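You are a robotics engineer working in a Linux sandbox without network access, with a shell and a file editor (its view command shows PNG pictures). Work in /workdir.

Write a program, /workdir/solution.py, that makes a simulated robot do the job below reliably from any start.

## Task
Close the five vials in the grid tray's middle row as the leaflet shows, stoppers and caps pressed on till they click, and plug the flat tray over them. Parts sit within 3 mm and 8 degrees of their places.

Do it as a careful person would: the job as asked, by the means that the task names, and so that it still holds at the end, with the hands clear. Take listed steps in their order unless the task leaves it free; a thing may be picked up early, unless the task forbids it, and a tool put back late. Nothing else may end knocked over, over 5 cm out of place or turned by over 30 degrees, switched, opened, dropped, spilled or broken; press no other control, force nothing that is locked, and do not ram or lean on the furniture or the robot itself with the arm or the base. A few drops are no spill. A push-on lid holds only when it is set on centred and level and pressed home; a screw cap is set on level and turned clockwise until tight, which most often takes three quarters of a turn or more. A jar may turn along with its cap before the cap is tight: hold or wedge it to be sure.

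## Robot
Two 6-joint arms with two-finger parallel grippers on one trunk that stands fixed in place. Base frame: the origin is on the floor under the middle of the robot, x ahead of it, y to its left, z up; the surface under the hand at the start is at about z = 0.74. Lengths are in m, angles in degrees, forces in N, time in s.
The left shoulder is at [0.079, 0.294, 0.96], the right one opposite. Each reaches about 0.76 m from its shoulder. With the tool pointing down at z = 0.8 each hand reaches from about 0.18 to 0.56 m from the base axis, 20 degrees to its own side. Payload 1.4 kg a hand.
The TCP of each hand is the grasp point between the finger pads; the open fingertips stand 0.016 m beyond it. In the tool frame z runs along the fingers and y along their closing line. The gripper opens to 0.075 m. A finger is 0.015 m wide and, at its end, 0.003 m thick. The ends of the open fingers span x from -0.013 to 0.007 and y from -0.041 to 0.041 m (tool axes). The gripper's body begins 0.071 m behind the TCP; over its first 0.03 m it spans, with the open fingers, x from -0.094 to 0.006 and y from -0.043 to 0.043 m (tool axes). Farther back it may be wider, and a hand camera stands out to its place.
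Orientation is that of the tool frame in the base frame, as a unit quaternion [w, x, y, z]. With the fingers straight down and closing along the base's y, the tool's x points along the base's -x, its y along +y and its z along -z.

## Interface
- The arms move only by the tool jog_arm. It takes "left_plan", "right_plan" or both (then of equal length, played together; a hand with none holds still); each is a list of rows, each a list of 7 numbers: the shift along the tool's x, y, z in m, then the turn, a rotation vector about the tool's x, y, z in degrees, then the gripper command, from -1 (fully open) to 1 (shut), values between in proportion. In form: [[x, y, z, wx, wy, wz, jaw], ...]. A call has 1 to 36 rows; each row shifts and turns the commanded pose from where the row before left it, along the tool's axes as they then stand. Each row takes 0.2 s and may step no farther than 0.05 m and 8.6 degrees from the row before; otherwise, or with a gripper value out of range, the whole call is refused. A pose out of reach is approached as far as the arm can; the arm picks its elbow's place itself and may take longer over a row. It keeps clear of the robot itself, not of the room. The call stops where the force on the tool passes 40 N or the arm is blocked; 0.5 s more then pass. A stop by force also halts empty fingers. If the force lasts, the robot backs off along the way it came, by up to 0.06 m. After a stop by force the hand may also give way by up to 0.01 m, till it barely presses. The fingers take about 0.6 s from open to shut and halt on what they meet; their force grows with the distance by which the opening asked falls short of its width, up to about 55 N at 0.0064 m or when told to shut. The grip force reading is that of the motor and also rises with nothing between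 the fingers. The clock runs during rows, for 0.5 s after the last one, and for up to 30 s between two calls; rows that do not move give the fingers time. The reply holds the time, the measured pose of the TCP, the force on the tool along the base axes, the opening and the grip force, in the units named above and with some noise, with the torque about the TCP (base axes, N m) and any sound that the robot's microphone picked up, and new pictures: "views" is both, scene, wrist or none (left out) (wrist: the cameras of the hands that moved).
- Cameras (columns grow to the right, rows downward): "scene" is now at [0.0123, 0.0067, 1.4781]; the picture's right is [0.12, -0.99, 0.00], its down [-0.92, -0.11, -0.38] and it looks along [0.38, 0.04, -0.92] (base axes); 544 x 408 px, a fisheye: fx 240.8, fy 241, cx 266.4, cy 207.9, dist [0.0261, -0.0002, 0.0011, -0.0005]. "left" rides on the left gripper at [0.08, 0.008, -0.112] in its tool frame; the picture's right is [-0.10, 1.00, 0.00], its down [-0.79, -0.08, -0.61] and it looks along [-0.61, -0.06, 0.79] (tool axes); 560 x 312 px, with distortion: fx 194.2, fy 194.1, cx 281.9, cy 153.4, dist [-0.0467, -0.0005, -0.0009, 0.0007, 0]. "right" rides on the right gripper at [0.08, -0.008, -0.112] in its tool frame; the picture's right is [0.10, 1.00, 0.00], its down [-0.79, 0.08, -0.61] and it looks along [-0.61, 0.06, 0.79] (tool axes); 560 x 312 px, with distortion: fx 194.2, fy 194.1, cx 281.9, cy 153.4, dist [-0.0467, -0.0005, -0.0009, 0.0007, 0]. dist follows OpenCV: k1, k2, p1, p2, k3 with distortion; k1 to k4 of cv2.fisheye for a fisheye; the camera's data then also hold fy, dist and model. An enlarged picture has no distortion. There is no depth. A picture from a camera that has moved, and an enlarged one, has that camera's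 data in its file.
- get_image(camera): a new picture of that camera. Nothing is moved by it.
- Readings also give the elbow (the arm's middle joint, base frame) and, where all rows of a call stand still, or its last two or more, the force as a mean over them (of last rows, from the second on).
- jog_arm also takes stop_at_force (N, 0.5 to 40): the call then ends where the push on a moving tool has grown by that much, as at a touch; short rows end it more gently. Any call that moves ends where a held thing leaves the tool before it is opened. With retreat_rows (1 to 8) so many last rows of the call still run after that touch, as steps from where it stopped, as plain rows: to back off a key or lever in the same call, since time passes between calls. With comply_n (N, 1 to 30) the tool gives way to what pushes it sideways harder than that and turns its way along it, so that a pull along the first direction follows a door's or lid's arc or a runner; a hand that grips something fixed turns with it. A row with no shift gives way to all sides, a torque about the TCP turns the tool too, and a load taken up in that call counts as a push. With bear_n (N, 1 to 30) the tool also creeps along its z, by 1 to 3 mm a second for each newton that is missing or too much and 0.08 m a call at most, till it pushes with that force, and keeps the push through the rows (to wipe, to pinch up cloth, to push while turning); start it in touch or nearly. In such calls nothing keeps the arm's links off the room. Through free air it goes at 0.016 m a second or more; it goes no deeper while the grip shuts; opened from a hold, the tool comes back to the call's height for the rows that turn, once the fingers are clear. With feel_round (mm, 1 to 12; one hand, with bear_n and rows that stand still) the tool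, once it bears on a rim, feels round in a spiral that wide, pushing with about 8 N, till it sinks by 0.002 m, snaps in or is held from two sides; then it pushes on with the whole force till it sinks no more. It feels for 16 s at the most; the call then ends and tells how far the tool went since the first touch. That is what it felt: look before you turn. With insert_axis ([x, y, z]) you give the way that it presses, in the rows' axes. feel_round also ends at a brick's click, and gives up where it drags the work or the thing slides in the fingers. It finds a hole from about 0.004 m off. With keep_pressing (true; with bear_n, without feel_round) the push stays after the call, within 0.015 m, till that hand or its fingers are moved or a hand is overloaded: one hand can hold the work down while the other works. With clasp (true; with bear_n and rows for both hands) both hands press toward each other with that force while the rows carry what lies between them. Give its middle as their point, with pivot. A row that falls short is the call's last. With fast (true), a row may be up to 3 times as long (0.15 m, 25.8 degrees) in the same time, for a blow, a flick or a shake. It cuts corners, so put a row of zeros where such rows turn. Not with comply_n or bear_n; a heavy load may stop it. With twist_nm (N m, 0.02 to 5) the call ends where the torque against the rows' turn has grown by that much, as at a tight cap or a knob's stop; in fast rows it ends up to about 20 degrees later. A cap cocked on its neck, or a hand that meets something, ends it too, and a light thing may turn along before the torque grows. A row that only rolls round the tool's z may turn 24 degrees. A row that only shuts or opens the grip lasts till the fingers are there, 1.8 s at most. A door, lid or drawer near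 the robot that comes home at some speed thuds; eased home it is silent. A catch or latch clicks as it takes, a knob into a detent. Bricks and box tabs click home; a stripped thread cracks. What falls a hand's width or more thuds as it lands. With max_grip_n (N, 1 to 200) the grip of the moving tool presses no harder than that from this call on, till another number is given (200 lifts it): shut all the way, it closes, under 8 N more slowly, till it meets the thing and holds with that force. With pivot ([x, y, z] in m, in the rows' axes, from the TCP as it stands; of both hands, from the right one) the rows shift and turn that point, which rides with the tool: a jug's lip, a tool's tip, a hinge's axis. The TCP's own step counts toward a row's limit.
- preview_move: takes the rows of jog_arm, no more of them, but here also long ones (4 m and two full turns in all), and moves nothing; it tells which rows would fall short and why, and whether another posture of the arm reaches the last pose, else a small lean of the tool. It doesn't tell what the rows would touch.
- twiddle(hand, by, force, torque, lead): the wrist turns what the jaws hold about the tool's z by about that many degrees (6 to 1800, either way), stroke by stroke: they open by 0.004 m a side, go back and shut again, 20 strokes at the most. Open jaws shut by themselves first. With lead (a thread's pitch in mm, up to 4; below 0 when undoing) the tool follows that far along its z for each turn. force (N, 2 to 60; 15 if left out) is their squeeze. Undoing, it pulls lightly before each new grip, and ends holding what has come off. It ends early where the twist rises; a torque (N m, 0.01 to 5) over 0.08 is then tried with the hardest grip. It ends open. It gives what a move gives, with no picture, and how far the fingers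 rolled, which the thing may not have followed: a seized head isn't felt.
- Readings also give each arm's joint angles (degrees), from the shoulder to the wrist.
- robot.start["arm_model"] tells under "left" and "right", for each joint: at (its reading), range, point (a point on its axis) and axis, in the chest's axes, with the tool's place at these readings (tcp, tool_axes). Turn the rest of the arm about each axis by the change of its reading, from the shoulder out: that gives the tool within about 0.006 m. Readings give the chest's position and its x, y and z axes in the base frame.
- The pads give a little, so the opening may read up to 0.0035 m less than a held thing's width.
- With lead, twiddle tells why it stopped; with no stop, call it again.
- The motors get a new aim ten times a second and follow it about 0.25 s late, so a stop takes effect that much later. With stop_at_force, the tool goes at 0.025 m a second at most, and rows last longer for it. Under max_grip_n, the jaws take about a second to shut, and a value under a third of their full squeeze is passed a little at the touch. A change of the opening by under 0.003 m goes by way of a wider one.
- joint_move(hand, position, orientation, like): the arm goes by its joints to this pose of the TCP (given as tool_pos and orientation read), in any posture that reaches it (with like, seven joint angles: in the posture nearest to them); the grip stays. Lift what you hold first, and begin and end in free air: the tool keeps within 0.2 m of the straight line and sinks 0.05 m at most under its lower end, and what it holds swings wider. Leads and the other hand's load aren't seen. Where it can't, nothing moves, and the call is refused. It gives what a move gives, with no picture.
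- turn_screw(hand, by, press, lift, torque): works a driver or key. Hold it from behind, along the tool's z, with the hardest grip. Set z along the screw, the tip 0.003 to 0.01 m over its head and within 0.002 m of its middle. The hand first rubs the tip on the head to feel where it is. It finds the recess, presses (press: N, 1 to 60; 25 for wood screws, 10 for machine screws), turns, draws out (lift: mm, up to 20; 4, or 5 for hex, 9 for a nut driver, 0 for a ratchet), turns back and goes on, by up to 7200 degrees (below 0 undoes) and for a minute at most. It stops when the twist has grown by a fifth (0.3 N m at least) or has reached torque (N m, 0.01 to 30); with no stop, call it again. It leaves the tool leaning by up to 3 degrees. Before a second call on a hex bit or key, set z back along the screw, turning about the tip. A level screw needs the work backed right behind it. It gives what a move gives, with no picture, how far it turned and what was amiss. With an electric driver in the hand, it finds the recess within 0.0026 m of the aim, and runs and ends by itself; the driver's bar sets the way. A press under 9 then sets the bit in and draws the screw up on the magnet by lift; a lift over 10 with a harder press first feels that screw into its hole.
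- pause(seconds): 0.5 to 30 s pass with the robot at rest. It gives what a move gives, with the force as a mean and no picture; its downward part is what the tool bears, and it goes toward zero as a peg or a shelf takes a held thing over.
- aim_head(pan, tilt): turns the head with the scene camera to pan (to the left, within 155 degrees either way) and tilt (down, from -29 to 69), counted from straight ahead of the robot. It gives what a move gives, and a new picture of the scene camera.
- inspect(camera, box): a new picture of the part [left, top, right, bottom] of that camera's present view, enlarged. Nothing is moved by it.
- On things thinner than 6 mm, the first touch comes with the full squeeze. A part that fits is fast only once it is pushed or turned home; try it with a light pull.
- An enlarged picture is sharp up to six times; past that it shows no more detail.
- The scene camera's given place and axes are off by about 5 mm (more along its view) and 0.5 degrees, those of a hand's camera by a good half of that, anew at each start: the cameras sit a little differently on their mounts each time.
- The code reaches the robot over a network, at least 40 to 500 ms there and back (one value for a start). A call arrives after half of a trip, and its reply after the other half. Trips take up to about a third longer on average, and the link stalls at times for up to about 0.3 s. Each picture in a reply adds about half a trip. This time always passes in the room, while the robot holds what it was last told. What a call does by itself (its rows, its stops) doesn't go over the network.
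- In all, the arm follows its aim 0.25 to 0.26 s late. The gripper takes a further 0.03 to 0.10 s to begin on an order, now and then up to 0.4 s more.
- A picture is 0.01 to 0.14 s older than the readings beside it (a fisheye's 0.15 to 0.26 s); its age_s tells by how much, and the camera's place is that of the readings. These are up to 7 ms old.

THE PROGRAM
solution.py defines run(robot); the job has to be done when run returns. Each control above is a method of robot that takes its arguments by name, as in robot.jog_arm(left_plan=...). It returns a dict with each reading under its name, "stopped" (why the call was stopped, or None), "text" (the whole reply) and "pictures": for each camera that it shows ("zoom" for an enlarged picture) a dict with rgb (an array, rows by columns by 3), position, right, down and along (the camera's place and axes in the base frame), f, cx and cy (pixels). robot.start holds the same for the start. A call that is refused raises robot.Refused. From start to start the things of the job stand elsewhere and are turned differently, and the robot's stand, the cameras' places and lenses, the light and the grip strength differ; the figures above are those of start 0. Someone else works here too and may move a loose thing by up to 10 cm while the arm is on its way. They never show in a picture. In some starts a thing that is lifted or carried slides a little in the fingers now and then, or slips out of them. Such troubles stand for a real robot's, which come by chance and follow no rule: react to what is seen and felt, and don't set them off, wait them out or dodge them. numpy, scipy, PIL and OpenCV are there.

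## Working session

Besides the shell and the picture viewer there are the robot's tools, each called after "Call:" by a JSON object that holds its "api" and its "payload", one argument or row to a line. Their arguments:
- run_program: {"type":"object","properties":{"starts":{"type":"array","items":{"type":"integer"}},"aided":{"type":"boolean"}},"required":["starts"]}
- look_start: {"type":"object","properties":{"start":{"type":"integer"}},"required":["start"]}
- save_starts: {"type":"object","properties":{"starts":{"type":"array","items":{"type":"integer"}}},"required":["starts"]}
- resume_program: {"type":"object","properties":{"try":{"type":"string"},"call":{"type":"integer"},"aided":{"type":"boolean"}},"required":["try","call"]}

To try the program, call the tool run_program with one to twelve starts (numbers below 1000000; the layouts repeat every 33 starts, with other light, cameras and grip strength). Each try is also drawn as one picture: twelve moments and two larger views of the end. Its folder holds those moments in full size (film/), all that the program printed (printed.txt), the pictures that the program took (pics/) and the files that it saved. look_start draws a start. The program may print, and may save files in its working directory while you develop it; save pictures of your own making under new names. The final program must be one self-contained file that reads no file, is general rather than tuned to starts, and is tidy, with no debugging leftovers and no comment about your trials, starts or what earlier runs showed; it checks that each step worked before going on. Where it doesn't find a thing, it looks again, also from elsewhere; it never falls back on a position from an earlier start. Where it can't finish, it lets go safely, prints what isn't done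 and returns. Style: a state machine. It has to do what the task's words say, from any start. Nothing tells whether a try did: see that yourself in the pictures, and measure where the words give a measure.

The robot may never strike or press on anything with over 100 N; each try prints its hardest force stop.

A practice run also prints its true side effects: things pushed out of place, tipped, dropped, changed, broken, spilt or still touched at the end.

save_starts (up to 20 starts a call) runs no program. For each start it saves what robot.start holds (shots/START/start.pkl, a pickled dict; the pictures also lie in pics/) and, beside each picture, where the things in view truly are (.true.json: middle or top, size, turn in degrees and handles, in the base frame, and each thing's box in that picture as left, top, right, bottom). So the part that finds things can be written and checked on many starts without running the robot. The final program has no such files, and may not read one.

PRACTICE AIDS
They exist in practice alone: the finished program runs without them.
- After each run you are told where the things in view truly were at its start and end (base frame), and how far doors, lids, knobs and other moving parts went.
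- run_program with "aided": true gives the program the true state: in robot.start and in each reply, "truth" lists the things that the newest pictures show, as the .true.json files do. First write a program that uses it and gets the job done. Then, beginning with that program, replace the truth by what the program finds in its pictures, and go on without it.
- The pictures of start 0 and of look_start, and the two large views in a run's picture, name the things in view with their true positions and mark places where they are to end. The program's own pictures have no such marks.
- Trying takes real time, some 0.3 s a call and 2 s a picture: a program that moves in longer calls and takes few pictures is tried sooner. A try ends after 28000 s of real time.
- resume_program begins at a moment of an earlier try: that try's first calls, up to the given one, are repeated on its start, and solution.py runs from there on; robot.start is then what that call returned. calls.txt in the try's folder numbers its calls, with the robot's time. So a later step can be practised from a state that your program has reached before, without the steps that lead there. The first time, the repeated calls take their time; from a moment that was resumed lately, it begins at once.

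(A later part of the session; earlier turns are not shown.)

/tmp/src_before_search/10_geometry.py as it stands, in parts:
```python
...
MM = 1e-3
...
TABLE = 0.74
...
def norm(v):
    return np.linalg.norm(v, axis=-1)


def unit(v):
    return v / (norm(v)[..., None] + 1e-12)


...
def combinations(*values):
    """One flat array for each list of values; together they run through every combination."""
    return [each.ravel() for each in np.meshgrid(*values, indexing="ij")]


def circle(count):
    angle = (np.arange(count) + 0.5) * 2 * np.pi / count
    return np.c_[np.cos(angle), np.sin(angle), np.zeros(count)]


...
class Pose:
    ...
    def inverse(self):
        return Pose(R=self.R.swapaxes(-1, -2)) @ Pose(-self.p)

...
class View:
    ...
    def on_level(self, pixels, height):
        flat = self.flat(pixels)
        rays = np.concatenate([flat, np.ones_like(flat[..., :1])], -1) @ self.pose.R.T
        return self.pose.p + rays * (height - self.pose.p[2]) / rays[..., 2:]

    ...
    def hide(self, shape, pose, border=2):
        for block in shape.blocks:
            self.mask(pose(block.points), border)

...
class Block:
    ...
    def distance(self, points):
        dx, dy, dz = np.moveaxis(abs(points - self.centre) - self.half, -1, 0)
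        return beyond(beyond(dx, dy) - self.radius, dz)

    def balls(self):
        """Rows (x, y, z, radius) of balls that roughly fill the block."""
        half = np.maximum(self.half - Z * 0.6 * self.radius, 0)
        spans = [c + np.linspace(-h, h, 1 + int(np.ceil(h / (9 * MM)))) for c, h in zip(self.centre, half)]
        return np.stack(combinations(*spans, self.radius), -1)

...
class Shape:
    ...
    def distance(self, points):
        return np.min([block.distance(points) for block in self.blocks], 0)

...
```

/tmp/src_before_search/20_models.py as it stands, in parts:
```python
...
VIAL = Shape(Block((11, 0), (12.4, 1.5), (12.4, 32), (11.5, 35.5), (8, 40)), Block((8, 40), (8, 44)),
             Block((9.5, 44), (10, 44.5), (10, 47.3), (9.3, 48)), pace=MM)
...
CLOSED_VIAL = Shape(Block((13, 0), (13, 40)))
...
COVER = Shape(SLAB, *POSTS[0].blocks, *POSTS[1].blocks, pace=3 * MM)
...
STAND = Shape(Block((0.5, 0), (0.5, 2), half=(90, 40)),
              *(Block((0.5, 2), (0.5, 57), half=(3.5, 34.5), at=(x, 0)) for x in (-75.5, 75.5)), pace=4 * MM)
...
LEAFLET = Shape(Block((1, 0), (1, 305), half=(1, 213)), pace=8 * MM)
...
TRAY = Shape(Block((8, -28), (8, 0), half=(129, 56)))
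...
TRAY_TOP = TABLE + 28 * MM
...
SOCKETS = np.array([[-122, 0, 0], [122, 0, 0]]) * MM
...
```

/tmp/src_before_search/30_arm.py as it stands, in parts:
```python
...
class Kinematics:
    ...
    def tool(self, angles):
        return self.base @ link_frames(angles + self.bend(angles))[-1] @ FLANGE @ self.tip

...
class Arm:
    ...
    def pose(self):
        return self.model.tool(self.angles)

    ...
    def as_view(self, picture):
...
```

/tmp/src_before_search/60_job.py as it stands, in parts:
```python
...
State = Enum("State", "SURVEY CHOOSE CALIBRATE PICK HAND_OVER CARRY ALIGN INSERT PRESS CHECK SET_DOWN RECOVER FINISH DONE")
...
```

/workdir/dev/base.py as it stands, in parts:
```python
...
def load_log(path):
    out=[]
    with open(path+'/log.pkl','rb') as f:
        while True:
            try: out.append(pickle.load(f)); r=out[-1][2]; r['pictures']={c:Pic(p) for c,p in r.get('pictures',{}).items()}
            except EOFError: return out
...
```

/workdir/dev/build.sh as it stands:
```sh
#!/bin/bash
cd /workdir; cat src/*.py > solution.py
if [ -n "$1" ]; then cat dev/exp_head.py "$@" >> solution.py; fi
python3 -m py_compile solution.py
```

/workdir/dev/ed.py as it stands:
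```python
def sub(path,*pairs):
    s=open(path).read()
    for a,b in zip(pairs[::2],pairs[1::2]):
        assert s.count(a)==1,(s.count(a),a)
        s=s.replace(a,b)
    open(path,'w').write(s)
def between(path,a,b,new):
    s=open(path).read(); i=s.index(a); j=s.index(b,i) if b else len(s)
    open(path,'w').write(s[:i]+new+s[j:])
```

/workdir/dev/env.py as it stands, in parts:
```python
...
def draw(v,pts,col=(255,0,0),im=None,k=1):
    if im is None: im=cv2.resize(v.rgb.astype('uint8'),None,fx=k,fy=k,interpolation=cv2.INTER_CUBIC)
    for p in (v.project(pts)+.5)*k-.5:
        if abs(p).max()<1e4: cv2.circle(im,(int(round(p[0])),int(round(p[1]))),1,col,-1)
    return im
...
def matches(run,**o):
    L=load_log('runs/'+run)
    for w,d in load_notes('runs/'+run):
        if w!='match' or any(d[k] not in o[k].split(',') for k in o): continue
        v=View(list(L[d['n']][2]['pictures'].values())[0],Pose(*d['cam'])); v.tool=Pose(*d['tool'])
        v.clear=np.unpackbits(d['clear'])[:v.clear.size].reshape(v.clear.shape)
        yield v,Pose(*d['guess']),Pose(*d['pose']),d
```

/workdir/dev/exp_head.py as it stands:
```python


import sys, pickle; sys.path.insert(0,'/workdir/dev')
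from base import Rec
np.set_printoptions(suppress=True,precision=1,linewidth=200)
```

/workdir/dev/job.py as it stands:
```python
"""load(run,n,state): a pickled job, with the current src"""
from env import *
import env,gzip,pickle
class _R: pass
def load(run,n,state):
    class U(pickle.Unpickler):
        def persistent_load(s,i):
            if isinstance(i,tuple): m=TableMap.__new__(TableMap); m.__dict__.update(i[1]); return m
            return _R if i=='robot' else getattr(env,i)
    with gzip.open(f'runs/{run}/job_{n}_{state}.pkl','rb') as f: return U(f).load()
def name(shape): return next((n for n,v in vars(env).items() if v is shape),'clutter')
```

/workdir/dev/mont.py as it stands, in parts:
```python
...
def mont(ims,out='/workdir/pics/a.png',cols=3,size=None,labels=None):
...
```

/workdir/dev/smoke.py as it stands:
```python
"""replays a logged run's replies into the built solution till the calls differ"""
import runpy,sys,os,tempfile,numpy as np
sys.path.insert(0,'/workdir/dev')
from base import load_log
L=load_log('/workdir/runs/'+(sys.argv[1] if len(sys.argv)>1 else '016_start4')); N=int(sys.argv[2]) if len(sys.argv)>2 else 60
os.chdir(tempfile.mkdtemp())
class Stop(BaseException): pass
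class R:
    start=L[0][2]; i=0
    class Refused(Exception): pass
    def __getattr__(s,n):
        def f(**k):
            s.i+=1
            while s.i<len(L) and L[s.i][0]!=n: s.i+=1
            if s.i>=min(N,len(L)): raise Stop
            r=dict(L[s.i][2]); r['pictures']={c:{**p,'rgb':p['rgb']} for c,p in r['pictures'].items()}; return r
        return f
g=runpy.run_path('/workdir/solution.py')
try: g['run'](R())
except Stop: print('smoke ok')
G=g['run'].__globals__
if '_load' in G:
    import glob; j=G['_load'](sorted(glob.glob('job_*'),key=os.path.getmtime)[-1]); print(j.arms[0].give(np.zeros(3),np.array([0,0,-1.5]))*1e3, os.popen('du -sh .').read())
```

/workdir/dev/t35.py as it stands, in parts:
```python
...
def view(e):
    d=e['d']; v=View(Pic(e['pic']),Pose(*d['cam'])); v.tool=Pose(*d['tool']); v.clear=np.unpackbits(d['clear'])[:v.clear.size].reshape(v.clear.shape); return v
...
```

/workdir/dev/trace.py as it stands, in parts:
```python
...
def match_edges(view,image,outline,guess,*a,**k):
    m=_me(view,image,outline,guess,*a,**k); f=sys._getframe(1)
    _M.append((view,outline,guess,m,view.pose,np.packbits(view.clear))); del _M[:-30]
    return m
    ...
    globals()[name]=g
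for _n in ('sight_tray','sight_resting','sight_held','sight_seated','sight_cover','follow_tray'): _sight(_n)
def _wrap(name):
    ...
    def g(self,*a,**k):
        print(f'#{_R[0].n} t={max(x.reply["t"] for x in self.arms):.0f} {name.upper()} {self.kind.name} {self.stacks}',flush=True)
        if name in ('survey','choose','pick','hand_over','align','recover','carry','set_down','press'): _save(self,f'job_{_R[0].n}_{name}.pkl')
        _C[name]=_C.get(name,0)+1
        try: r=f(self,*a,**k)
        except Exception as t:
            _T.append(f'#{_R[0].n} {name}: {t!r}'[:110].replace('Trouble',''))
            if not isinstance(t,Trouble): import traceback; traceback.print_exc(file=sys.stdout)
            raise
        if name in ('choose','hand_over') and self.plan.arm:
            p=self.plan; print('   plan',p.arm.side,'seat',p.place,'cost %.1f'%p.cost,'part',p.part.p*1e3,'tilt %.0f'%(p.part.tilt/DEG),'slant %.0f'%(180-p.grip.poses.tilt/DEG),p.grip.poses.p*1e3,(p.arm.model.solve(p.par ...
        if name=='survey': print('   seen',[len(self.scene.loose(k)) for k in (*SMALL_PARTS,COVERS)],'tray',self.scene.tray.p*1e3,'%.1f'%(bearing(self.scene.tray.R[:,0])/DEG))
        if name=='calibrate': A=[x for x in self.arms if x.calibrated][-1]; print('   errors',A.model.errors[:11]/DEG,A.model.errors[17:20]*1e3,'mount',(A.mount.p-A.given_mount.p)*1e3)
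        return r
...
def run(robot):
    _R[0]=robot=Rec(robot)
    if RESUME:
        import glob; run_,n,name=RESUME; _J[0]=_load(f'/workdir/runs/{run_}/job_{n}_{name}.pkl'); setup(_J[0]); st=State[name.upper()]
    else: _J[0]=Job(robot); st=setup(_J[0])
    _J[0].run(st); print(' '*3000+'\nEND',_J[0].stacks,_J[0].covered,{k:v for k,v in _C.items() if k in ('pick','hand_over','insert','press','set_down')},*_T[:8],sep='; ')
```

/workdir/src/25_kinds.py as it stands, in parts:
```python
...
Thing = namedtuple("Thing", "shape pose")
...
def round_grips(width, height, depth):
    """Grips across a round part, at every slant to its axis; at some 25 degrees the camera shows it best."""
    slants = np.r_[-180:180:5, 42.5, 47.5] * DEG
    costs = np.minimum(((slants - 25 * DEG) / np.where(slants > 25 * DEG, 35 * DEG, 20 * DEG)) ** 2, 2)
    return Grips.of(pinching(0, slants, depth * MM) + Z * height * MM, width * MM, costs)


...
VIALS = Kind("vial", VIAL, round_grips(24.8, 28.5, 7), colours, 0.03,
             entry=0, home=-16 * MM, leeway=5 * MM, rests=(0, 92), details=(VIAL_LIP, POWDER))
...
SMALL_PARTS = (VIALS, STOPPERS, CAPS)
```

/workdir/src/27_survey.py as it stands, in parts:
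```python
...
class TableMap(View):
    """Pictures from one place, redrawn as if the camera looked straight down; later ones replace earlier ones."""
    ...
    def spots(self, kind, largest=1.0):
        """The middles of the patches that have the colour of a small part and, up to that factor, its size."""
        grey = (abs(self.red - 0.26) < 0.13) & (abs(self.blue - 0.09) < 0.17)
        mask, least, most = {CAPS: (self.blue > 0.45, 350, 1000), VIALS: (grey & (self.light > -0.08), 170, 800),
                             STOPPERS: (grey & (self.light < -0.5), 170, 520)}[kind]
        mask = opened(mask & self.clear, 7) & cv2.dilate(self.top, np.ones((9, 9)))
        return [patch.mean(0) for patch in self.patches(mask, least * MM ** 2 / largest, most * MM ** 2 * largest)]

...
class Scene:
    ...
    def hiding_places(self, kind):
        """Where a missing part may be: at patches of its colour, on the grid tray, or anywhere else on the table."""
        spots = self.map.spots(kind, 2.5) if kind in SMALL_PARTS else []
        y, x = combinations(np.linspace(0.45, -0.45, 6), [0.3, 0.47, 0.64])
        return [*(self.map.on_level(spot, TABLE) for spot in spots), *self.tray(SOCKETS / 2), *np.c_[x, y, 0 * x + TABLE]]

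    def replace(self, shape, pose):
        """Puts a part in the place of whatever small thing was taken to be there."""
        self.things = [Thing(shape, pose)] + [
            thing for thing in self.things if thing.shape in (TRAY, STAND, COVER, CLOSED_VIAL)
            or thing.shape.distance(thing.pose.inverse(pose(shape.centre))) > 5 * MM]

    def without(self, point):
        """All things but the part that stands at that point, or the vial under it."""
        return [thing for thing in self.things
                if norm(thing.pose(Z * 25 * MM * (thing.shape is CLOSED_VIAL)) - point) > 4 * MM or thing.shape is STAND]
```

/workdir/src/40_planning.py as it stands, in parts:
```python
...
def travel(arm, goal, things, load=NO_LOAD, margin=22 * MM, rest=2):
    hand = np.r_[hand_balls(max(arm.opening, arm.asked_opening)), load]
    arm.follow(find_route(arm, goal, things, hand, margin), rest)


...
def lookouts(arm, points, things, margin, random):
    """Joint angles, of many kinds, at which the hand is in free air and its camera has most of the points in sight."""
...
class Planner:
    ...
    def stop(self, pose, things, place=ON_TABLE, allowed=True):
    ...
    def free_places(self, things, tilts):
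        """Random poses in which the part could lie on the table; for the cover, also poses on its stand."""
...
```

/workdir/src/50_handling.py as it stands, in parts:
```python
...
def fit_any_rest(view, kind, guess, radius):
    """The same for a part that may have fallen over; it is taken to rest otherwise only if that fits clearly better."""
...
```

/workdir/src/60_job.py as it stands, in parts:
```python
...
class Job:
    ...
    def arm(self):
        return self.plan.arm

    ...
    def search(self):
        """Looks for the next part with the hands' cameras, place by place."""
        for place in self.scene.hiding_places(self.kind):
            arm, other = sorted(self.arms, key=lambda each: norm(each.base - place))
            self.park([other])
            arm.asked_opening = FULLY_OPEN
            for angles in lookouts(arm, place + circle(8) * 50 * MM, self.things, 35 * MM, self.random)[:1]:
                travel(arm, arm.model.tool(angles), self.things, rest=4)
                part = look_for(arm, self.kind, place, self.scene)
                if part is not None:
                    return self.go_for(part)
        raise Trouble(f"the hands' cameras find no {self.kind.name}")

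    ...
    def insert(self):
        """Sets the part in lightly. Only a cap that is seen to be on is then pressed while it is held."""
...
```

```bash
cd /workdir && export OMP_NUM_THREADS=1 OPENBLAS_NUM_THREADS=1 && cat > /tmp/e.py <<'EOF'
import sys; sys.path.insert(0,'dev')
from ed import *
between('src/27_survey.py','    def replace(self','    def without(','''    def replace(self, shape, pose):
        """Puts a part in the place of whatever loose thing was taken to be there."""
        sure, inside = {TRAY, STAND, COVER, CLOSED_VIAL} - {shape}, pose(shape.balls[:, :3])
        self.things = [Thing(shape, pose)] + [thing for thing in self.things if thing.shape in sure
                                              or thing.shape.distance(thing.pose.inverse(inside)).min() > 3 * MM]

''')
sub('dev/trace.py',"if name in ('choose','hand_over') and self.plan.arm:","if (name in ('choose','hand_over') and r is not State.SEARCH or r is State.PICK) and self.plan.arm:",
"'follow_tray'): _sight","'follow_tray','fit_any_rest'): _sight","('pick','hand_over','insert','press','set_down')","('pick','hand_over','insert','press','set_down','search')")
EOF
python3 /tmp/e.py; cat > dev/d2.py <<'EOF'
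def run(robot,_run=run):
    global RESUME
    RESUME=('025_start%d'%min({616:2,570:5,558:15}.items(),key=lambda e:abs(e[0]-robot.start['t']))[1],0,'choose'); _run(robot)
EOF
dev/build.sh dev/trace.py && python3 dev/smoke.py 024_start6 30 | tail -3; dev/build.sh dev/trace.py dev/d2.py; tail -2 runs/025_start5/calls.txt
```

```text
smoke ok
[-4.7  1.6 -8.1  9.2 29.9 -4.8] 5.6M	.

312 570.0 s inspect
313 570.2 s inspect
```

Call:
{"api": "resume_program", "payload": {
  "try": "025_start15",
  "call": 329,
  "aided": true
}}

```text
start 15: the program ran to its end; ended at 1411 s after 390 calls; force stops 0; side effects: close cap1 on the floor; picture: runs/026_start15/film.png
truly, at the start (base frame, m): long white grid tray middle [0.59, 0.139, 0.754], turned -85.0 degrees; powder vial middle [0.48, 0.286, 0.764], turned -179.0 degrees; powder vial middle [0.471, 0.385, 0.764], turned -163.0 degrees; powder vial middle [0.463, 0.168, 0.764], turned -83.0 degrees; powder vial middle [0.361, 0.266, 0.764], turned -107.0 degrees; powder vial middle [0.422, 0.344, 0.764], turned -85.0 degrees; flat white cover tray middle [0.584, -0.153, 0.779], turned -177.0 degrees; long grey stopper middle [0.437, 0.445, 0.746], turned -79.0 degrees; blue vial cap middle [0.657, -0.062, 0.747], turned 141.0 degrees; long grey stopper middle [0.349, 0.356, 0.746], turned -25.0 degrees; blue vial cap middle [0.36, 0.044, 0.747], turned 29.0 degrees; long grey stopper middle [0.551, -0.043, 0.746], turned -162.0 degrees; blue vial cap middle [0.341, 0.212, 0.747], turned -47.0 degrees; long grey stopper middle [0.358, -0.003, 0.746], turned 87.0 degrees; blue vial cap middle [0.414, 0.238, 0.747], turned -6.0 degrees; long grey stopper middle [0.422, 0.151, 0.746], turned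 95.0 degrees
truly, at the end (base frame, m): long white grid tray middle [0.59, 0.139, 0.754], turned -85.0 degrees; powder vial middle [0.511, 0.286, 0.752], turned -75.0 degrees; powder vial middle [0.584, 0.226, 0.776], turned 121.0 degrees; powder vial middle [0.591, 0.139, 0.776], turned -113.0 degrees; powder vial middle [0.597, 0.051, 0.776], turned 159.0 degrees; powder vial middle [0.587, 0.183, 0.776], turned 139.0 degrees; flat white cover tray middle [0.584, -0.153, 0.779], turned -177.0 degrees; long grey stopper middle [0.416, 0.15, 0.748], turned -88.0 degrees; long grey stopper middle [0.558, 0.248, 0.774], turned 38.0 degrees; blue vial cap middle [0.055, 0.692, 0.007], turned -111.0 degrees; blue vial cap middle [0.576, 0.017, 0.775], turned -146.0 degrees; long grey stopper middle [0.386, 0.161, 0.746], turned 161.0 degrees; blue vial cap middle [0.392, 0.286, 0.747], turned 97.0 degrees; blue vial cap middle [0.344, 0.014, 0.747], turned -101.0 degrees; agar dish middle [0.425, -0.395, 0.746], turned 90.0 degrees; agar dish middle [0.425, -0.325, 0.746], turned 90.0 degrees
                                                                                                                                                                                                                                                                                                                                                                                                                                                                                                                                                                                                                                                                                                                                                                                                                                                                                                                                                                                                                                                                                                                                                                                                                                                                                                                                     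                                                                                                                                                                                                                                                                                                                                                                                                                                                                                                                                                                                                                                                                                                                                                                        
END; [1 0 1 1 1]; False; {'pick': 4, 'insert': 4, 'search': 9}; #284 search: ("the hands' cameras find no vial"); #295 search: ('no way is found to move the vial'); #308 search: ('no way is found to move the vial'); #321 search: ('no way is found to move the vial'); #334 search: ('no way is found to move the vial'); #347 search: ('no way is found to move the vial'); #358 search: ('no way is found to move the vial'); #369 search: ('no way is found to move the vial')
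```

```bash
cd /workdir && export OMP_NUM_THREADS=1 OPENBLAS_NUM_THREADS=1; sed -n '/SEARCH/,$p' runs/026_start15/printed.txt | head -24 | cut -c1-200; ls runs/026_start15 | grep choose | tr '\n' ' '; cat > /tmp/x.py <<'EOF'
import sys; sys.path.insert(0,'/workdir/dev')
from job import *
M=[m for m in matches('026_start15',fn='fit_any_rest',who='search')]
ims=[draw(v,d['pts']) for v,g,p,d in M[:3]+M[-1:]]
j=load('026_start15',291,'choose'); p=M[-1][2]; j.scene.replace(VIAL,p)
print([(name(t.shape),(t.pose.p[:2]*1e3).round()) for t in j.scene.things if norm(t.pose.p-p.p)<.15])
P=j.planner; s=P.stop(p,j.scene.without(p.p)); sl=np.r_[-180:180:5, 42.5, 47.5]
print('take',[(int(a),round(c,1)) for a,c in zip(sl,s.costs.min(0).tolist()) if c<99])
c=np.min([P.stop(q,j.scene.without(p.p)).costs for q in P.free_places(j.things,(0,))],0)
print('give',[(int(a),round(c,1)) for a,c in zip(sl,c.min(0).tolist()) if c<99])
mont(ims,cols=4,size=380)
EOF
python3 /tmp/x.py
```

```text
#212 t=802 SEARCH vial [1 0 1 1 1]
    #218 any [37.8  9.8 10.8] [ 70.4 -70.6 -68.7] tilt 91.6 0.3 110
    #219 any [-17.5 -12.   29.5] [75.  62.8 61.1] tilt 91.5 0.43 149
    #223 any [-10.4  26.   32.9] [89.8 23.8 23. ] tilt 92.0 0.29 108
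    #226 any [ 22.2 -20.4  21.4] [ 46.7 -99.2 -95.8] tilt 92.0 0.25 92
    #231 any [ -5.3 -41.   27.7] [ 11.1 124.  120. ] tilt 91.9 0.26 96
    #234 any [  0.  -23.7  16.2] [ 20.7 118.7 114.6] tilt 92.0 0.24 85
    #235 any [-5.8 12.3 32. ] [82.6 47.8 46.3] tilt 91.9 0.19 70
    #240 any [ 13.7 -22.5  20.1] [ 47.  -98.7 -95.5] tilt 91.9 0.31 113
    #243 any [-25.9 -32.5  24.6] [ 38.2 106.7 102.8] tilt 92.1 0.42 153
    #255 any [-6.  17.7 10.7] [ 91.1 -15.8 -15.2] tilt 92.1 0.33 122
    #258 any [-13.6  -2.8  40.2] [85.6 40.3 38.8] tilt 92.1 0.35 127
    #261 any [17.4 -0.3 33. ] [ 59.6 -85.6 -82.9] tilt 91.8 0.37 130
    #266 any [ 17. -31.  46.] [ 46.4 -99.7 -95.9] tilt 92.2 0.33 119
    #267 any [-21.9  -4.4  40.4] [65.5 78.8 75.8] tilt 92.2 0.43 152
    #268 any [-5.2 18.4 33.3] [91.4 -6.3 -6.1] tilt 91.6 0.45 165
    #269 any [ 9.4 12.1 27.5] [ 85.6 -39.6 -38.3] tilt 91.9 0.41 136
    #270 any [ -0.8 -41.2  17.2] [   0.7 -128.4 -125.5] tilt 91.3 0.31 96
    #273 any [-20.3 -26.9  39.7] [ 29.3 113.3 109.2] tilt 92.1 0.43 104
    #274 any [ 4.8 30.2 30.8] [91.6 -7.7 -7.5] tilt 91.8 0.39 145
    #277 any [ 3.6 34.9  6.4] [91.8 -7.6 -7.3] tilt 92.0 0.45 161
    #278 any [ 4.3 36.9 16.4] [ 89.1 -24.6 -24. ] tilt 91.5 0.37 129
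    #279 any [ 9.3 10.4 28.1] [ 88.2 -31.7 -30.5] tilt 92.2 0.36 123
    #280 any [13.7 20.8 18.4] [ 89.6 -24.  -23.2] tilt 91.9 0.44 150
job_0_choose.pkl job_111_choose.pkl job_163_choose.pkl job_212_choose.pkl job_292_choose.pkl job_305_choose.pkl job_318_choose.pkl job_331_choose.pkl job_344_choose.pkl job_355_choose.pkl job_366_choose.pkl job_379_choose.pkl job_390_choose.pkl job_58_choose.pkl Traceback (most recent call last):
  File "/tmp/x.py", line 5, in <module>
    j=load('026_start15',291,'choose'); p=M[-1][2]; j.scene.replace(VIAL,p)
  File "/workdir/dev/job.py", line 10, in load
    with gzip.open(f'runs/{run}/job_{n}_{state}.pkl','rb') as f: return U(f).load()
         ~~~~~~~~~^^^^^^^^^^^^^^^^^^^^^^^^^^^^^^^^^^^^^^^^
    binary_file = GzipFile(filename, gz_mode, compresslevel)
    fileobj = self.myfileobj = builtins.open(filename, mode or 'rb')
                               ~~~~~~~~~~~~~^^^^^^^^^^^^^^^^^^^^^^^^
FileNotFoundError: [Errno 2] No such file or directory: 'runs/026_start15/job_291_choose.pkl'
```

View /workdir/pics/a.png

```text
The path /workdir/pics/a.png does not exist. Please provide a valid path.
```

```bash
cd /workdir && export OMP_NUM_THREADS=1 OPENBLAS_NUM_THREADS=1 && sed -i 's/,291,/,292,/; s/^ims=.*/L=load_log("runs\/026_start15"); ims=[list(L[n][2]["pictures"].values())[0]["rgb"] for n in range(213,218) if L[n][0]=="get_image"]+[draw(v,d["pts"]) for v,g,p,d in M[1:2]+M[-1:]]/' /tmp/x.py && python3 /tmp/x.py
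```

```text
[('VIAL', array([534., 266.])), ('TRAY', array([590., 138.])), ('CLOSED_VIAL', array([590., 138.])), ('CLOSED_VIAL', array([587., 182.])), ('CLOSED_VIAL', array([584., 226.])), ('CAP', array([392., 288.]))]
take []
give [(-50, 2.8), (-45, 0.6), (-40, 0.2), (-35, 0.1), (-30, 0.1), (-25, 0.1), (-20, 0.1), (-15, 0.1), (-10, 0.1), (-5, 0.1), (0, 0.1), (5, 0.1), (10, 0.1), (15, 0.1), (20, 0.0), (25, 0.0), (30, 0.0), (35, 0.1), (40, 0.0), (45, 0.1), (50, 0.1), (55, 0.3), (42, 0.1), (47, 0.1)]
```

View /workdir/pics/a.png

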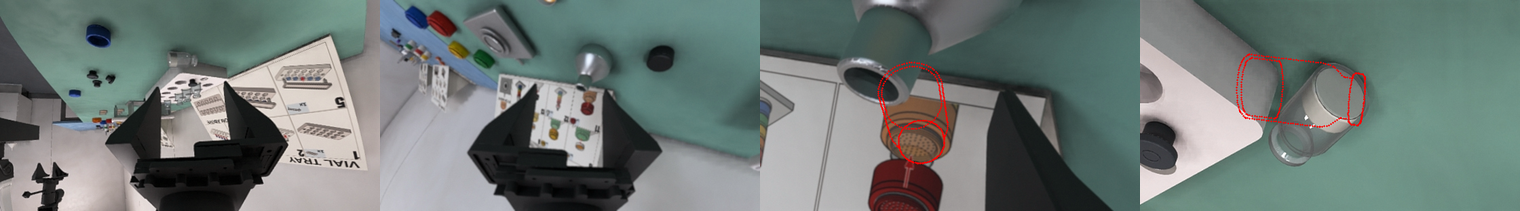

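```bash
cd /workdir && export OMP_NUM_THREADS=1 OPENBLAS_NUM_THREADS=1 && cat > /tmp/e.py <<'EOF'
import sys; sys.path.insert(0,'dev')
from ed import *
sub('dev/trace.py',"_M.append((view,outline,guess,m,view.pose,np.packbits(view.clear))); del _M[:-30]","_M.append((view,outline,guess,m,view.pose,np.packbits(view.clear))); _M[:]=[max(_M,key=lambda e:e[3].merit)]")
between('src/27_survey.py','        spots = self.map.spots(kind, 2.5)','    def replace(','''        spots = [self.map.on_level(spot, TABLE) for spot in self.map.spots(kind, 2.5)] if kind in SMALL_PARTS else []
        y, x = combinations(np.linspace(0.36, -0.36, 5), [-0.22, -0.08, 0.06])
        return [*(spot for spot in spots if norm(spot - self.tray.p) < 0.45), *self.tray(SOCKETS / 2),
                *np.c_[x, y, 0 * x + TABLE - TRAY_TOP] + self.tray.p]

''')
sub('src/60_job.py','''            for angles in lookouts(arm, place + circle(8) * 50 * MM, self.things, 35 * MM, self.random)[:1]:
                travel(arm, arm.model.tool(angles), self.things, rest=4)
''','''            tools = arm.model.tool(lookouts(arm, place + circle(8) * 50 * MM, self.things, 45 * MM, self.random)[:6])
            if len(tools):
                travel(arm, tools[unit(tools(arm.mount.p) - place)[:, 2].argmax()], self.things, rest=4)
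''')
EOF
python3 /tmp/e.py; cat > /tmp/x.py <<'EOF'
import sys; sys.path.insert(0,'/workdir/dev')
from job import *
M=[m for m in matches('026_start15',fn='fit_any_rest',who='search')]
j=load('026_start15',292,'choose'); m=fit_any_rest(M[-1][0],VIALS,M[-1][1],.018); p=m.pose; j.scene.replace(VIAL,p); print(m.share,p(VIAL.centre)*1e3)
P=j.planner; sl=np.r_[-180:180:5, 42.5, 47.5]
for h in (28.5,20,12):
    P.grips=round_grips(24.8,h,7); s=P.stop(p,j.scene.without(p.p)); 
    print('take',[(int(a),round(c,1)) for a,c in zip(sl,s.costs.min(0).tolist()) if c<99])
a=j.arms[0]; print(len(a.model.tool(lookouts(a,np.array([1.2,0,TABLE])+circle(8)*.05,j.things,.045,j.random)[:6])))
EOF
python3 /tmp/x.py
```

```text
0.7288135593220338 [513.6 288.7 753. ]
take []
take []
take []
0
```

```bash
cd /workdir && export OMP_NUM_THREADS=1 OPENBLAS_NUM_THREADS=1 && cat >> /tmp/x.py <<'EOF'
print(p.axis, j.scene.tray.inverse(p(np.array([[0,0,0],[0,0,.048]])))*1e3)
P.grips=VIALS.grips
for drop in (TRAY,VIAL):
    s=P.stop(p,[t for t in j.scene.without(p.p) if t.shape is not drop]); print([(int(a),round(c,1)) for a,c in zip(sl,s.costs.min(0).tolist()) if c<99])
EOF
python3 /tmp/x.py | tail -3
```

```text
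 [161.8  42.1 -15.4]]
[(80, 1.3), (85, 0.5), (90, 0.6), (95, 0.3), (100, 0.1), (105, 0.2), (110, 0.3)]
[]
```

```bash
cd /workdir && dev/build.sh dev/trace.py dev/d2.py
```

```text
(no output)
```

Call:
{"api": "resume_program", "payload": {
  "try": "025_start5",
  "call": 313,
  "aided": true
}}

```text
start 5: the program ran to its end; ended at 2168 s after 1132 calls; force stops 0; side effects: none; picture: runs/027_start5/film.png
truly, at the start (base frame, m): long white grid tray middle [0.478, 0.063, 0.754], turned -91.0 degrees; powder vial middle [0.293, 0.208, 0.764], turned -134.0 degrees; powder vial middle [0.252, 0.338, 0.764], turned -179.0 degrees; powder vial middle [0.285, 0.05, 0.764], turned -20.0 degrees; powder vial middle [0.357, 0.131, 0.764], turned -52.0 degrees; powder vial middle [0.363, 0.071, 0.764], turned -102.0 degrees; flat white cover tray middle [0.49, -0.225, 0.779], turned 0.0 degrees; long grey stopper middle [0.466, 0.233, 0.746], turned -77.0 degrees; blue vial cap middle [0.3, -0.1, 0.747], turned 117.0 degrees; long grey stopper middle [0.512, 0.263, 0.746], turned -75.0 degrees; blue vial cap middle [0.244, -0.289, 0.747], turned 95.0 degrees; long grey stopper middle [0.242, 0.223, 0.746], turned 114.0 degrees; blue vial cap middle [0.252, 0.121, 0.747], turned 128.0 degrees; long grey stopper middle [0.428, 0.231, 0.746], turned -179.0 degrees; blue vial cap middle [0.281, -0.003, 0.747], turned -154.0 degrees; long grey stopper middle [0.359, 0.317, 0.746], turned -73.0 degrees
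truly, at the end (base frame, m): long white grid tray middle [0.478, 0.063, 0.754], turned -91.0 degrees; powder vial middle [0.477, -0.025, 0.776], turned -127.0 degrees; powder vial middle [0.479, 0.106, 0.776], turned 158.0 degrees; powder vial middle [0.479, 0.062, 0.776], turned 28.0 degrees; powder vial middle [0.48, 0.15, 0.776], turned -170.0 degrees; powder vial middle [0.477, 0.018, 0.776], turned -154.0 degrees; flat white cover tray middle [0.478, 0.063, 0.791], turned 89.0 degrees; blue vial cap middle [0.477, -0.025, 0.8], turned -77.0 degrees; blue vial cap middle [0.48, 0.15, 0.8], turned 114.0 degrees; blue vial cap middle [0.477, 0.018, 0.8], turned -12.0 degrees; blue vial cap middle [0.479, 0.062, 0.8], turned -126.0 degrees; blue vial cap middle [0.479, 0.106, 0.8], turned 90.0 degrees; agar dish middle [0.325, -0.495, 0.746], turned 90.0 degrees; agar dish middle [0.325, -0.425, 0.746], turned 90.0 degrees; agar dish middle [0.4, -0.53, 0.746], turned 90.0 degrees; agar dish middle [0.4, -0.46, 0.746], turned 90.0 degrees
                                                                                                                                                                                                                                                                                                                                                                                                                                                                                                                                                                                                                                                                                                                                                                                                                                                                                                                                                                                                                                                                                                                                                                                                                                                                                                                                                                                          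                                                                                                                                                                                                                                                                                                                                                                                                                                                                                                                                                                                                                                                                                                                                                                                                                                                                                                                                                  
END; [3 3 3 3 3]; True; {'pick': 20, 'insert': 18, 'search': 5, 'set_down': 3, 'press': 5}; #287 insert: ('the grid tray is not where it was seen'); #987 search: ("the hands' cameras find no cap"); #1035 search: ("the hands' cameras find no cap")
```

Call:
{"api": "resume_program", "payload": {
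  "try": "025_start2",
  "call": 314,
  "aided": true
}}

```text
start 2: the program ran to its end; ended at 1896 s after 738 calls; force stops 0; side effects: close plug2 on the floor; picture: runs/028_start2/film.png
truly, at the start (base frame, m): long white grid tray middle [0.618, 0.019, 0.754], turned 90.0 degrees; powder vial middle [0.518, 0.204, 0.764], turned -33.0 degrees; powder vial middle [0.493, 0.085, 0.764], turned -110.0 degrees; powder vial middle [0.498, -0.019, 0.764], turned -65.0 degrees; powder vial middle [0.442, 0.208, 0.764], turned -113.0 degrees; powder vial middle [0.452, 0.132, 0.764], turned 18.0 degrees; flat white cover tray middle [0.64, -0.275, 0.779], turned 0.0 degrees; long grey stopper middle [0.435, 0.296, 0.746], turned -118.0 degrees; blue vial cap middle [0.518, 0.15, 0.747], turned -21.0 degrees; long grey stopper middle [0.367, 0.097, 0.746], turned -47.0 degrees; blue vial cap middle [0.668, -0.359, 0.747], turned -131.0 degrees; long grey stopper middle [0.395, 0.205, 0.746], turned -175.0 degrees; blue vial cap middle [0.492, -0.085, 0.747], turned 2.0 degrees; long grey stopper middle [0.571, 0.203, 0.746], turned -89.0 degrees; blue vial cap middle [0.464, -0.307, 0.747], turned -141.0 degrees; long grey stopper middle [0.432, 0.056, 0.746], turned 134.0 degrees
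truly, at the end (base frame, m): long white grid tray middle [0.62, 0.018, 0.754], turned 90.0 degrees; powder vial middle [0.621, 0.018, 0.776], turned -4.0 degrees; powder vial middle [0.621, 0.062, 0.776], turned -118.0 degrees; powder vial middle [0.621, -0.069, 0.776], turned -54.0 degrees; powder vial middle [0.437, 0.103, 0.752], turned -149.0 degrees; powder vial middle [0.621, 0.106, 0.776], turned 79.0 degrees; flat white cover tray middle [0.64, -0.275, 0.779], turned 0.0 degrees; blue vial cap middle [0.437, -0.177, 0.747], turned -28.0 degrees; blue vial cap middle [0.492, -0.085, 0.747], turned 2.0 degrees; blue vial cap middle [0.593, -0.093, 0.775], turned -169.0 degrees; long grey stopper middle [0.413, 0.014, 0.746], turned 14.0 degrees; blue vial cap middle [0.396, -0.081, 0.747], turned -63.0 degrees; agar dish middle [0.475, -0.545, 0.746], turned 90.0 degrees; agar dish middle [0.475, -0.475, 0.746], turned 90.0 degrees
                                                                                                                                                                                                                                                                                                                                                                                                                                                                                                                                                                                                                                                                                                                                                                                                                                                                                                                                                                                                                                                                                                                                                                                                                                                                                                                                                                                                                                                                                                  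                                                                                                                                                                                                                                                                                                                                                                                                                                                                                                                                                                                                                                                                                                                                                                                                                                                                                                                                                        
END; [1 0 1 1 1]; False; {'pick': 22, 'insert': 5, 'search': 1, 'set_down': 17}; #285 insert: ('the grid tray is not where it was seen')
```

```bash
cd /workdir; sed -n '/SEARCH/,$p' runs/028_start2/printed.txt | head -52 | cut -c1-260; echo ....; sed -n '/SEARCH/,$p' runs/028_start2/printed.txt | grep plan | tail -6
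```

```text
#212 t=892 SEARCH vial [1 0 1 1 1]
    #215 any [-22.5  14.3  25.7] [82.9 45.3 44.3] tilt 91.3 0.82 303
   plan left seat table cost 8.5 part [410.3  73.9 750.7] tilt 91 slant 90 [-7.8  0.  23.8] [-34.  59. -23.  50.   0.   3.] [-28.  35.  22.  29.   2.  66.]
#215 t=903 PICK vial [1 0 1 1 1]
    #217 any [-1.5 -0.5 -0.8] [-0.2 -0.3 -0.2] tilt 90.9 0.84 310
    #221 resting [-0.5  0.2  0.5] [ 0.   0.1 -0. ] tilt 91.0 0.89 324
#225 t=935 SET_DOWN vial [1 0 1 1 1]
    #227 held [ 0.  -0.  -0.2] [-0.4 -0.  -0. ] tilt 91.4 0.91 266
    lower (0.1 0.1 13.3|3) (-0.4 -0.3 10.5|2) (0.0 0.2 8.6|2) (-0.5 0.7 7.3|2) (0.2 0.3 5.2|2) (-0.1 0.4 3.3|3) (-0.4 0.2 1.3|4) (0.3 -0.1 -0.8|3) (0.1 0.3 -2.5|5) (-0.6 0.1 -3.1|10) turn 0.3 w 23.0
   plan left seat 1 cost 3.4 part [387.3 211.1 750.2] tilt 92 slant 60 [-8.8  0.  35.3] [-39.  55.  -2.  53.  24.  50.] [-39.  61. -15. -15.  34. -17.]
#241 t=956 PICK vial [1 0 1 1 1]
    #243 any [-2.  -1.1 -0.5] [  0.9 -89.9  -3.3] tilt 92.2 0.83 302
    #247 resting [ 0.1  0.4 -0.7] [ 0.2 -0.   0. ] tilt 92.1 0.83 303
#259 t=985 CARRY vial [1 0 1 1 1]
    #261 held [-2.   0.1  1.4] [ 0.1  0.2 -0. ] tilt 0.9 0.84 276
    #262 tray [-0.8 -0.4 -1. ] [-0.2 -0.3  0.1] tilt 0.3 0.86 151
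#262 t=992 ALIGN vial [1 0 1 1 1]
    #264 held [-0.2 -0.   0. ] [ 0.   0.2 -0. ] tilt 0.1 0.75 241
    #265 tray [-0.4 -0.7  0.2] [ 0.  -0.   0.1] tilt 0.3 0.77 235
    #268 held [-0.   0.   0.1] [ 0.  1. -0.] tilt 0.9 0.79 258
    #269 tray [-0.3 -0.4  0.1] [0.  0.  0.1] tilt 0.3 0.74 226
#269 t=999 INSERT vial [1 0 1 1 1]
    lower (0.0 0.5 19.5|4) (-0.4 0.8 16.8|4) (-0.4 0.6 15.0|4) (-0.3 0.6 13.2|3) (0.3 0.1 10.1|1) (0.2 -0.2 8.6|2) (0.4 0.2 7.2|3) (-0.3 0.2 3.7|2) (-0.0 -0.1 2.8|3) (0.2 -0.3 1.8|4) (0.2 -0.2 -0.1|4) (1.0 1.3 -0.8|7) (1.8 0.3 -1.0|6) (2.4 0.2 -1.1|7) turn 1.4
    #284 held [-0.  -0.  -0.2] [-0.  -0.6  0. ] tilt 1.2 0.51 162
    #285 tray [-12.   -8.6   2.3] [ 0.7 -0.5  0.2] tilt 1.0 0.17 51
insert: the grid tray is not where it was seen
#285 t=1013 RECOVER vial [1 0 1 1 1]
#287 t=1017 SURVEY vial [1 0 1 1 1]
   seen [0, 4, 4, 1] tray [616.8  16.3 768. ] 90.3
#296 t=1028 CHOOSE vial [1 0 1 1 1]
   plan left seat table cost 14.5 part [617.1 -27.7 752. ] tilt 0 slant 61 [-8.1 -0.1 35.1] [-39.  62. -16. -15.  35. -18.] [-45.  72. -39.  69.  26.  58.]
#296 t=1028 SET_DOWN vial [1 0 1 1 1]
    #299 held [-0.   0.  -0.6] [-0.9  0.2  0. ] tilt 90.4 0.8 258
    lower (-0.1 0.1 10.8|1) (-0.3 -0.3 9.0|2) (-0.4 0.4 7.1|2) (-0.1 0.1 5.2|3) (-0.1 0.5 3.3|3) (0.2 -0.7 0.8|2) (-0.0 -0.4 -0.7|3) (-0.4 0.0 -2.5|3) (-1.0 0.3 -3.0|3) (-1.4 0.6 -3.5|5) (-1.8 0.5 -3.7|5) (-1.5 0.5 -4.2|5) (-2.0 0.4 -4.3|8) turn 2.1 w 22.7
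   plan left seat table cost 12.2 part [455.7 117.  750.3] tilt 94 slant 85 [-10.9   0.   31. ] [-39.  56. -15.  48.   8.  69.] [-38.  55. -14.  46.  12.  29.]
#317 t=1073 PICK vial [1 0 1 1 1]
    #319 any [ 1.2 -0.7  1.9] [-1.7  0.4 -0. ] tilt 92.1 0.77 287
    #323 resting [-0.1  0.4 -2.8] [-1.   0.2  0.1] tilt 91.1 0.89 320
#327 t=1104 SET_DOWN vial [1 0 1 1 1]
    #329 held [ 0.2 -0.   0.4] [-0.1 -0.1 -0.5] tilt 91.8 0.89 289
    lower (0.2 0.1 11.0|2) (-0.0 -0.2 9.4|3) (0.1 0.0 6.5|3) (0.4 -0.1 5.4|3) (0.1 0.6 3.5|3) (0.1 0.1 1.2|2) (0.1 -0.3 -0.6|2) (-0.3 0.0 -3.0|3) (-0.5 0.4 -3.4|5) (-0.6 0.8 -3.7|8) turn 0.5 w 22.7
   plan left seat table cost 12.9 part [418.8 121.3 749.9] tilt 92 slant 85 [-10.9   0.   31. ] [-35.  59. -22.  54.   4.  33.] [-38.  55. -14.  46.  12.  29.]
#344 t=1124 PICK vial [1 0 1 1 1]
    #346 any [ 1.3  1.9 -0. ] [-0.8 -0.4  0.2] tilt 91.2 0.83 309
    #350 resting [-0.2 -0.2 -0.3] [-0.2 -0.1  0. ] tilt 91.0 0.87 322
#354 t=1149 SET_DOWN vial [1 0 1 1 1]
    #356 held [ 0.2 -0.4  0.2] [-0.5 -0.2 -0.1] tilt 91.6 0.87 281
    lower (0.6 0.4 12.1|2) (0.2 -0.1 10.4|2) (-0.4 -0.3 7.9|2) (-0.2 0.1 5.6|2) (-0.6 0.4 3.8|2) (-0.2 -0.2 1.4|2) (0.1 0.2 0.2|2) (0.0 -0.1 -2.9|2) (0.2 -0.1 -3.3|4) (-0.2 0.7 -3.7|6) turn 0.5 w 22.8
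   plan left seat table cost 13.9 part [418.  121.7 750. ] tilt 92 slant 85 [-10.9   0.   31. ] [-35.  59. -22.  54.   4.  33.] [-38.  55. -14.  46.  12.  29.]
#371 t=1169 PICK vial [1 0 1 1 1]
    #373 any [0.4 1.8 0.3] [-0.7 -0.3  0.1] tilt 91.4 0.85 315
    #377 resting [ 0.2 -0.3 -0.8] [-0.4 -0.2  0. ] tilt 90.9 0.86 318
....
   plan left seat table cost 21.9 part [418.7 121.2 749.5] tilt 92 slant 85 [-10.9   0.   31. ] [-35.  59. -22.  54.   4.  32.] [-38.  55. -14.  46.  12.  29.]
   plan left seat table cost 22.9 part [418.9 122.1 749.9] tilt 92 slant 85 [-10.9   0.   31. ] [-35.  59. -23.  55.   4.  33.] [-38.  55. -14.  46.  12.  29.]
   plan left seat table cost 23.9 part [419.5 122.3 749.9] tilt 92 slant 85 [-10.9   0.   31. ] [-35.  59. -23.  54.   4.  33.] [-38.  55. -14.  46.  12.  29.]
   plan left seat table cost 24.9 part [417.8 122.6 750. ] tilt 92 slant 85 [-10.9   0.   31. ] [-35.  59. -22.  54.   4.  32.] [-38.  55. -14.  46.  12.  29.]
   plan left seat table cost 25.9 part [419.  121.4 749.8] tilt 92 slant 85 [-10.9   0.   31. ] [-35.  59. -22.  54.   4.  33.] [-38.  55. -14.  46.  12.  29.]
   plan left seat table cost 26.9 part [419.4 122.3 750. ] tilt 92 slant 85 [-10.9   0.   31. ] [-35.  59. -22.  54.   4.  33.] [-38.  55. -14.  46.  12.  29.]
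```

```bash
cd /workdir; grep -A1 'SEARCH\|SET_DOWN' runs/027_start5/printed.txt | grep -v '^--\|held' | cut -c1-160;  sed -n '/SEARCH cap/,$p' runs/027_start5/printed.txt | grep 'any\|SEARCH\|plan' | head -20 | cut -c1-200; ls -l --time-style=full-iso runs/027_start5/job_*_survey.pkl runs/028_start2/job_*_pick.pkl | sort -k7 | awk '{printf "%s %s; ", substr($7,1,5), substr($9,21)}'; grep -B30 '^#[0-9]* t=.*PRESS' runs/027_start5/printed.txt | grep -c lower
```

```text
#216 t=832 SEARCH vial [1 1 0 1 1]
    #219 any [-20.3 -14.2  26.4] [51.9 93.1 91. ] tilt 91.3 0.88 326
#232 t=891 SET_DOWN vial [1 1 0 1 1]
#298 t=969 SET_DOWN vial [1 1 0 1 1]
#379 t=1098 SET_DOWN stopper [1 1 1 1 1]
#659 t=1414 SEARCH stopper [1 2 2 2 2]
    #667 any [ 8.1  4.7 20.7] [ 13.   94.3 137.2] tilt 69.0 0.6 60
#949 t=1787 SEARCH cap [3 3 3 2 3]
search: the hands' cameras find no cap
#995 t=1904 SEARCH cap [3 3 3 2 3]
search: the hands' cameras find no cap
#1043 t=2019 SEARCH cap [3 3 3 2 3]
    #1046 any [-0.   0.2 -1.4] [0. 0. 0.] tilt 0.0 1.0 149
#949 t=1787 SEARCH cap [3 3 3 2 3]
#995 t=1904 SEARCH cap [3 3 3 2 3]
#1043 t=2019 SEARCH cap [3 3 3 2 3]
    #1046 any [-0.   0.2 -1.4] [0. 0. 0.] tilt 0.0 1.0 149
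   plan left seat 3 cost 2.3 part [445.3 -45.1 768.8] tilt 0 slant 20 [-4.1  0.  20.8] [-44.  59. -33.  56.  18. -77.] [-23.  42.  -6.  41. -18.  54.]
    #1050 any [-0.5  0.4  0.9] [ 0.1  0.1 -0. ] tilt 0.2 1.0 151
   plan right seat 2 cost 0.2 part [ 491.4 -234.3  744.6] tilt 1 slant 35 [-5.7  0.  67.5] [11. 24. 31. -3. -7. 10.] [ 36.  53. -24.  36.  27. -45.]
22:32 49_survey.pkl; 22:33 99_survey.pkl; 22:33 151_survey.pkl; 22:34 207_survey.pkl; 22:36 289_survey.pkl; 22:38 359_survey.pkl; 22:39 449_survey.pkl; 22:40 508_survey.pkl; 22:41 571_survey.pkl; 22:42 650_survey.pkl; 22:43 721_survey.pkl; 22:44 769_survey.pkl; 22:45 819_survey.pkl; 22:46 885_survey.pkl; 22:47 940_survey.pkl; 22:48 987_survey.pkl; 22:49 1035_survey.pkl; 22:50 1091_survey.pkl; 22:57 0_pick.pkl; 22:58 50_pick.pkl; 22:59 103_pick.pkl; 23:00 162_pick.pkl; 23:01 215_pick.pkl; 23:02 241_pick.pkl; 23:03 317_pick.pkl; 23:04 344_pick.pkl; 23:05 371_pick.pkl; 23:06 402_pick.pkl; 23:06 433_pick.pkl; 23:07 460_pick.pkl; 23:08 487_pick.pkl; 23:08 514_pick.pkl; 23:09 544_pick.pkl; 23:10 573_pick.pkl; 23:11 600_pick.pkl; 23:11 628_pick.pkl; 23:12 655_pick.pkl; 23:13 682_pick.pkl; 23:14 709_pick.pkl; 23:15 737_pick.pkl; 10
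```

```bash
cd /workdir && export OMP_NUM_THREADS=1 OPENBLAS_NUM_THREADS=1 && cat > /tmp/x.py <<'EOF'
import sys; sys.path.insert(0,'/workdir/dev')
from job import *
run='027_start5'; j=load(run,949,'choose'); L=load_log('runs/'+run); ims=[]
ns=[n for n in range(950,987) if L[n][0]=='get_image']
for n,place in zip(ns,j.scene.tray(SOCKETS/2)):
    a=j.arms[L[n][1]['camera']=='right']; a.opening=.075; v=a.as_view(L[n][2]['pictures'][a.side]); c=TableMap([v],place,.135)
    for thing in j.scene.things:
        if thing.shape in (LEAFLET, COVER, CLOSED_VIAL): c.hide(*thing,5)
    ims+=[c.rgb.astype('uint8'),np.dstack([c.top*200,c.clear*100,(c.blue>.45)*255]).astype('uint8')]
mont(ims,cols=4,size=300)
EOF
python3 /tmp/x.py
```

```text
(no output)
```

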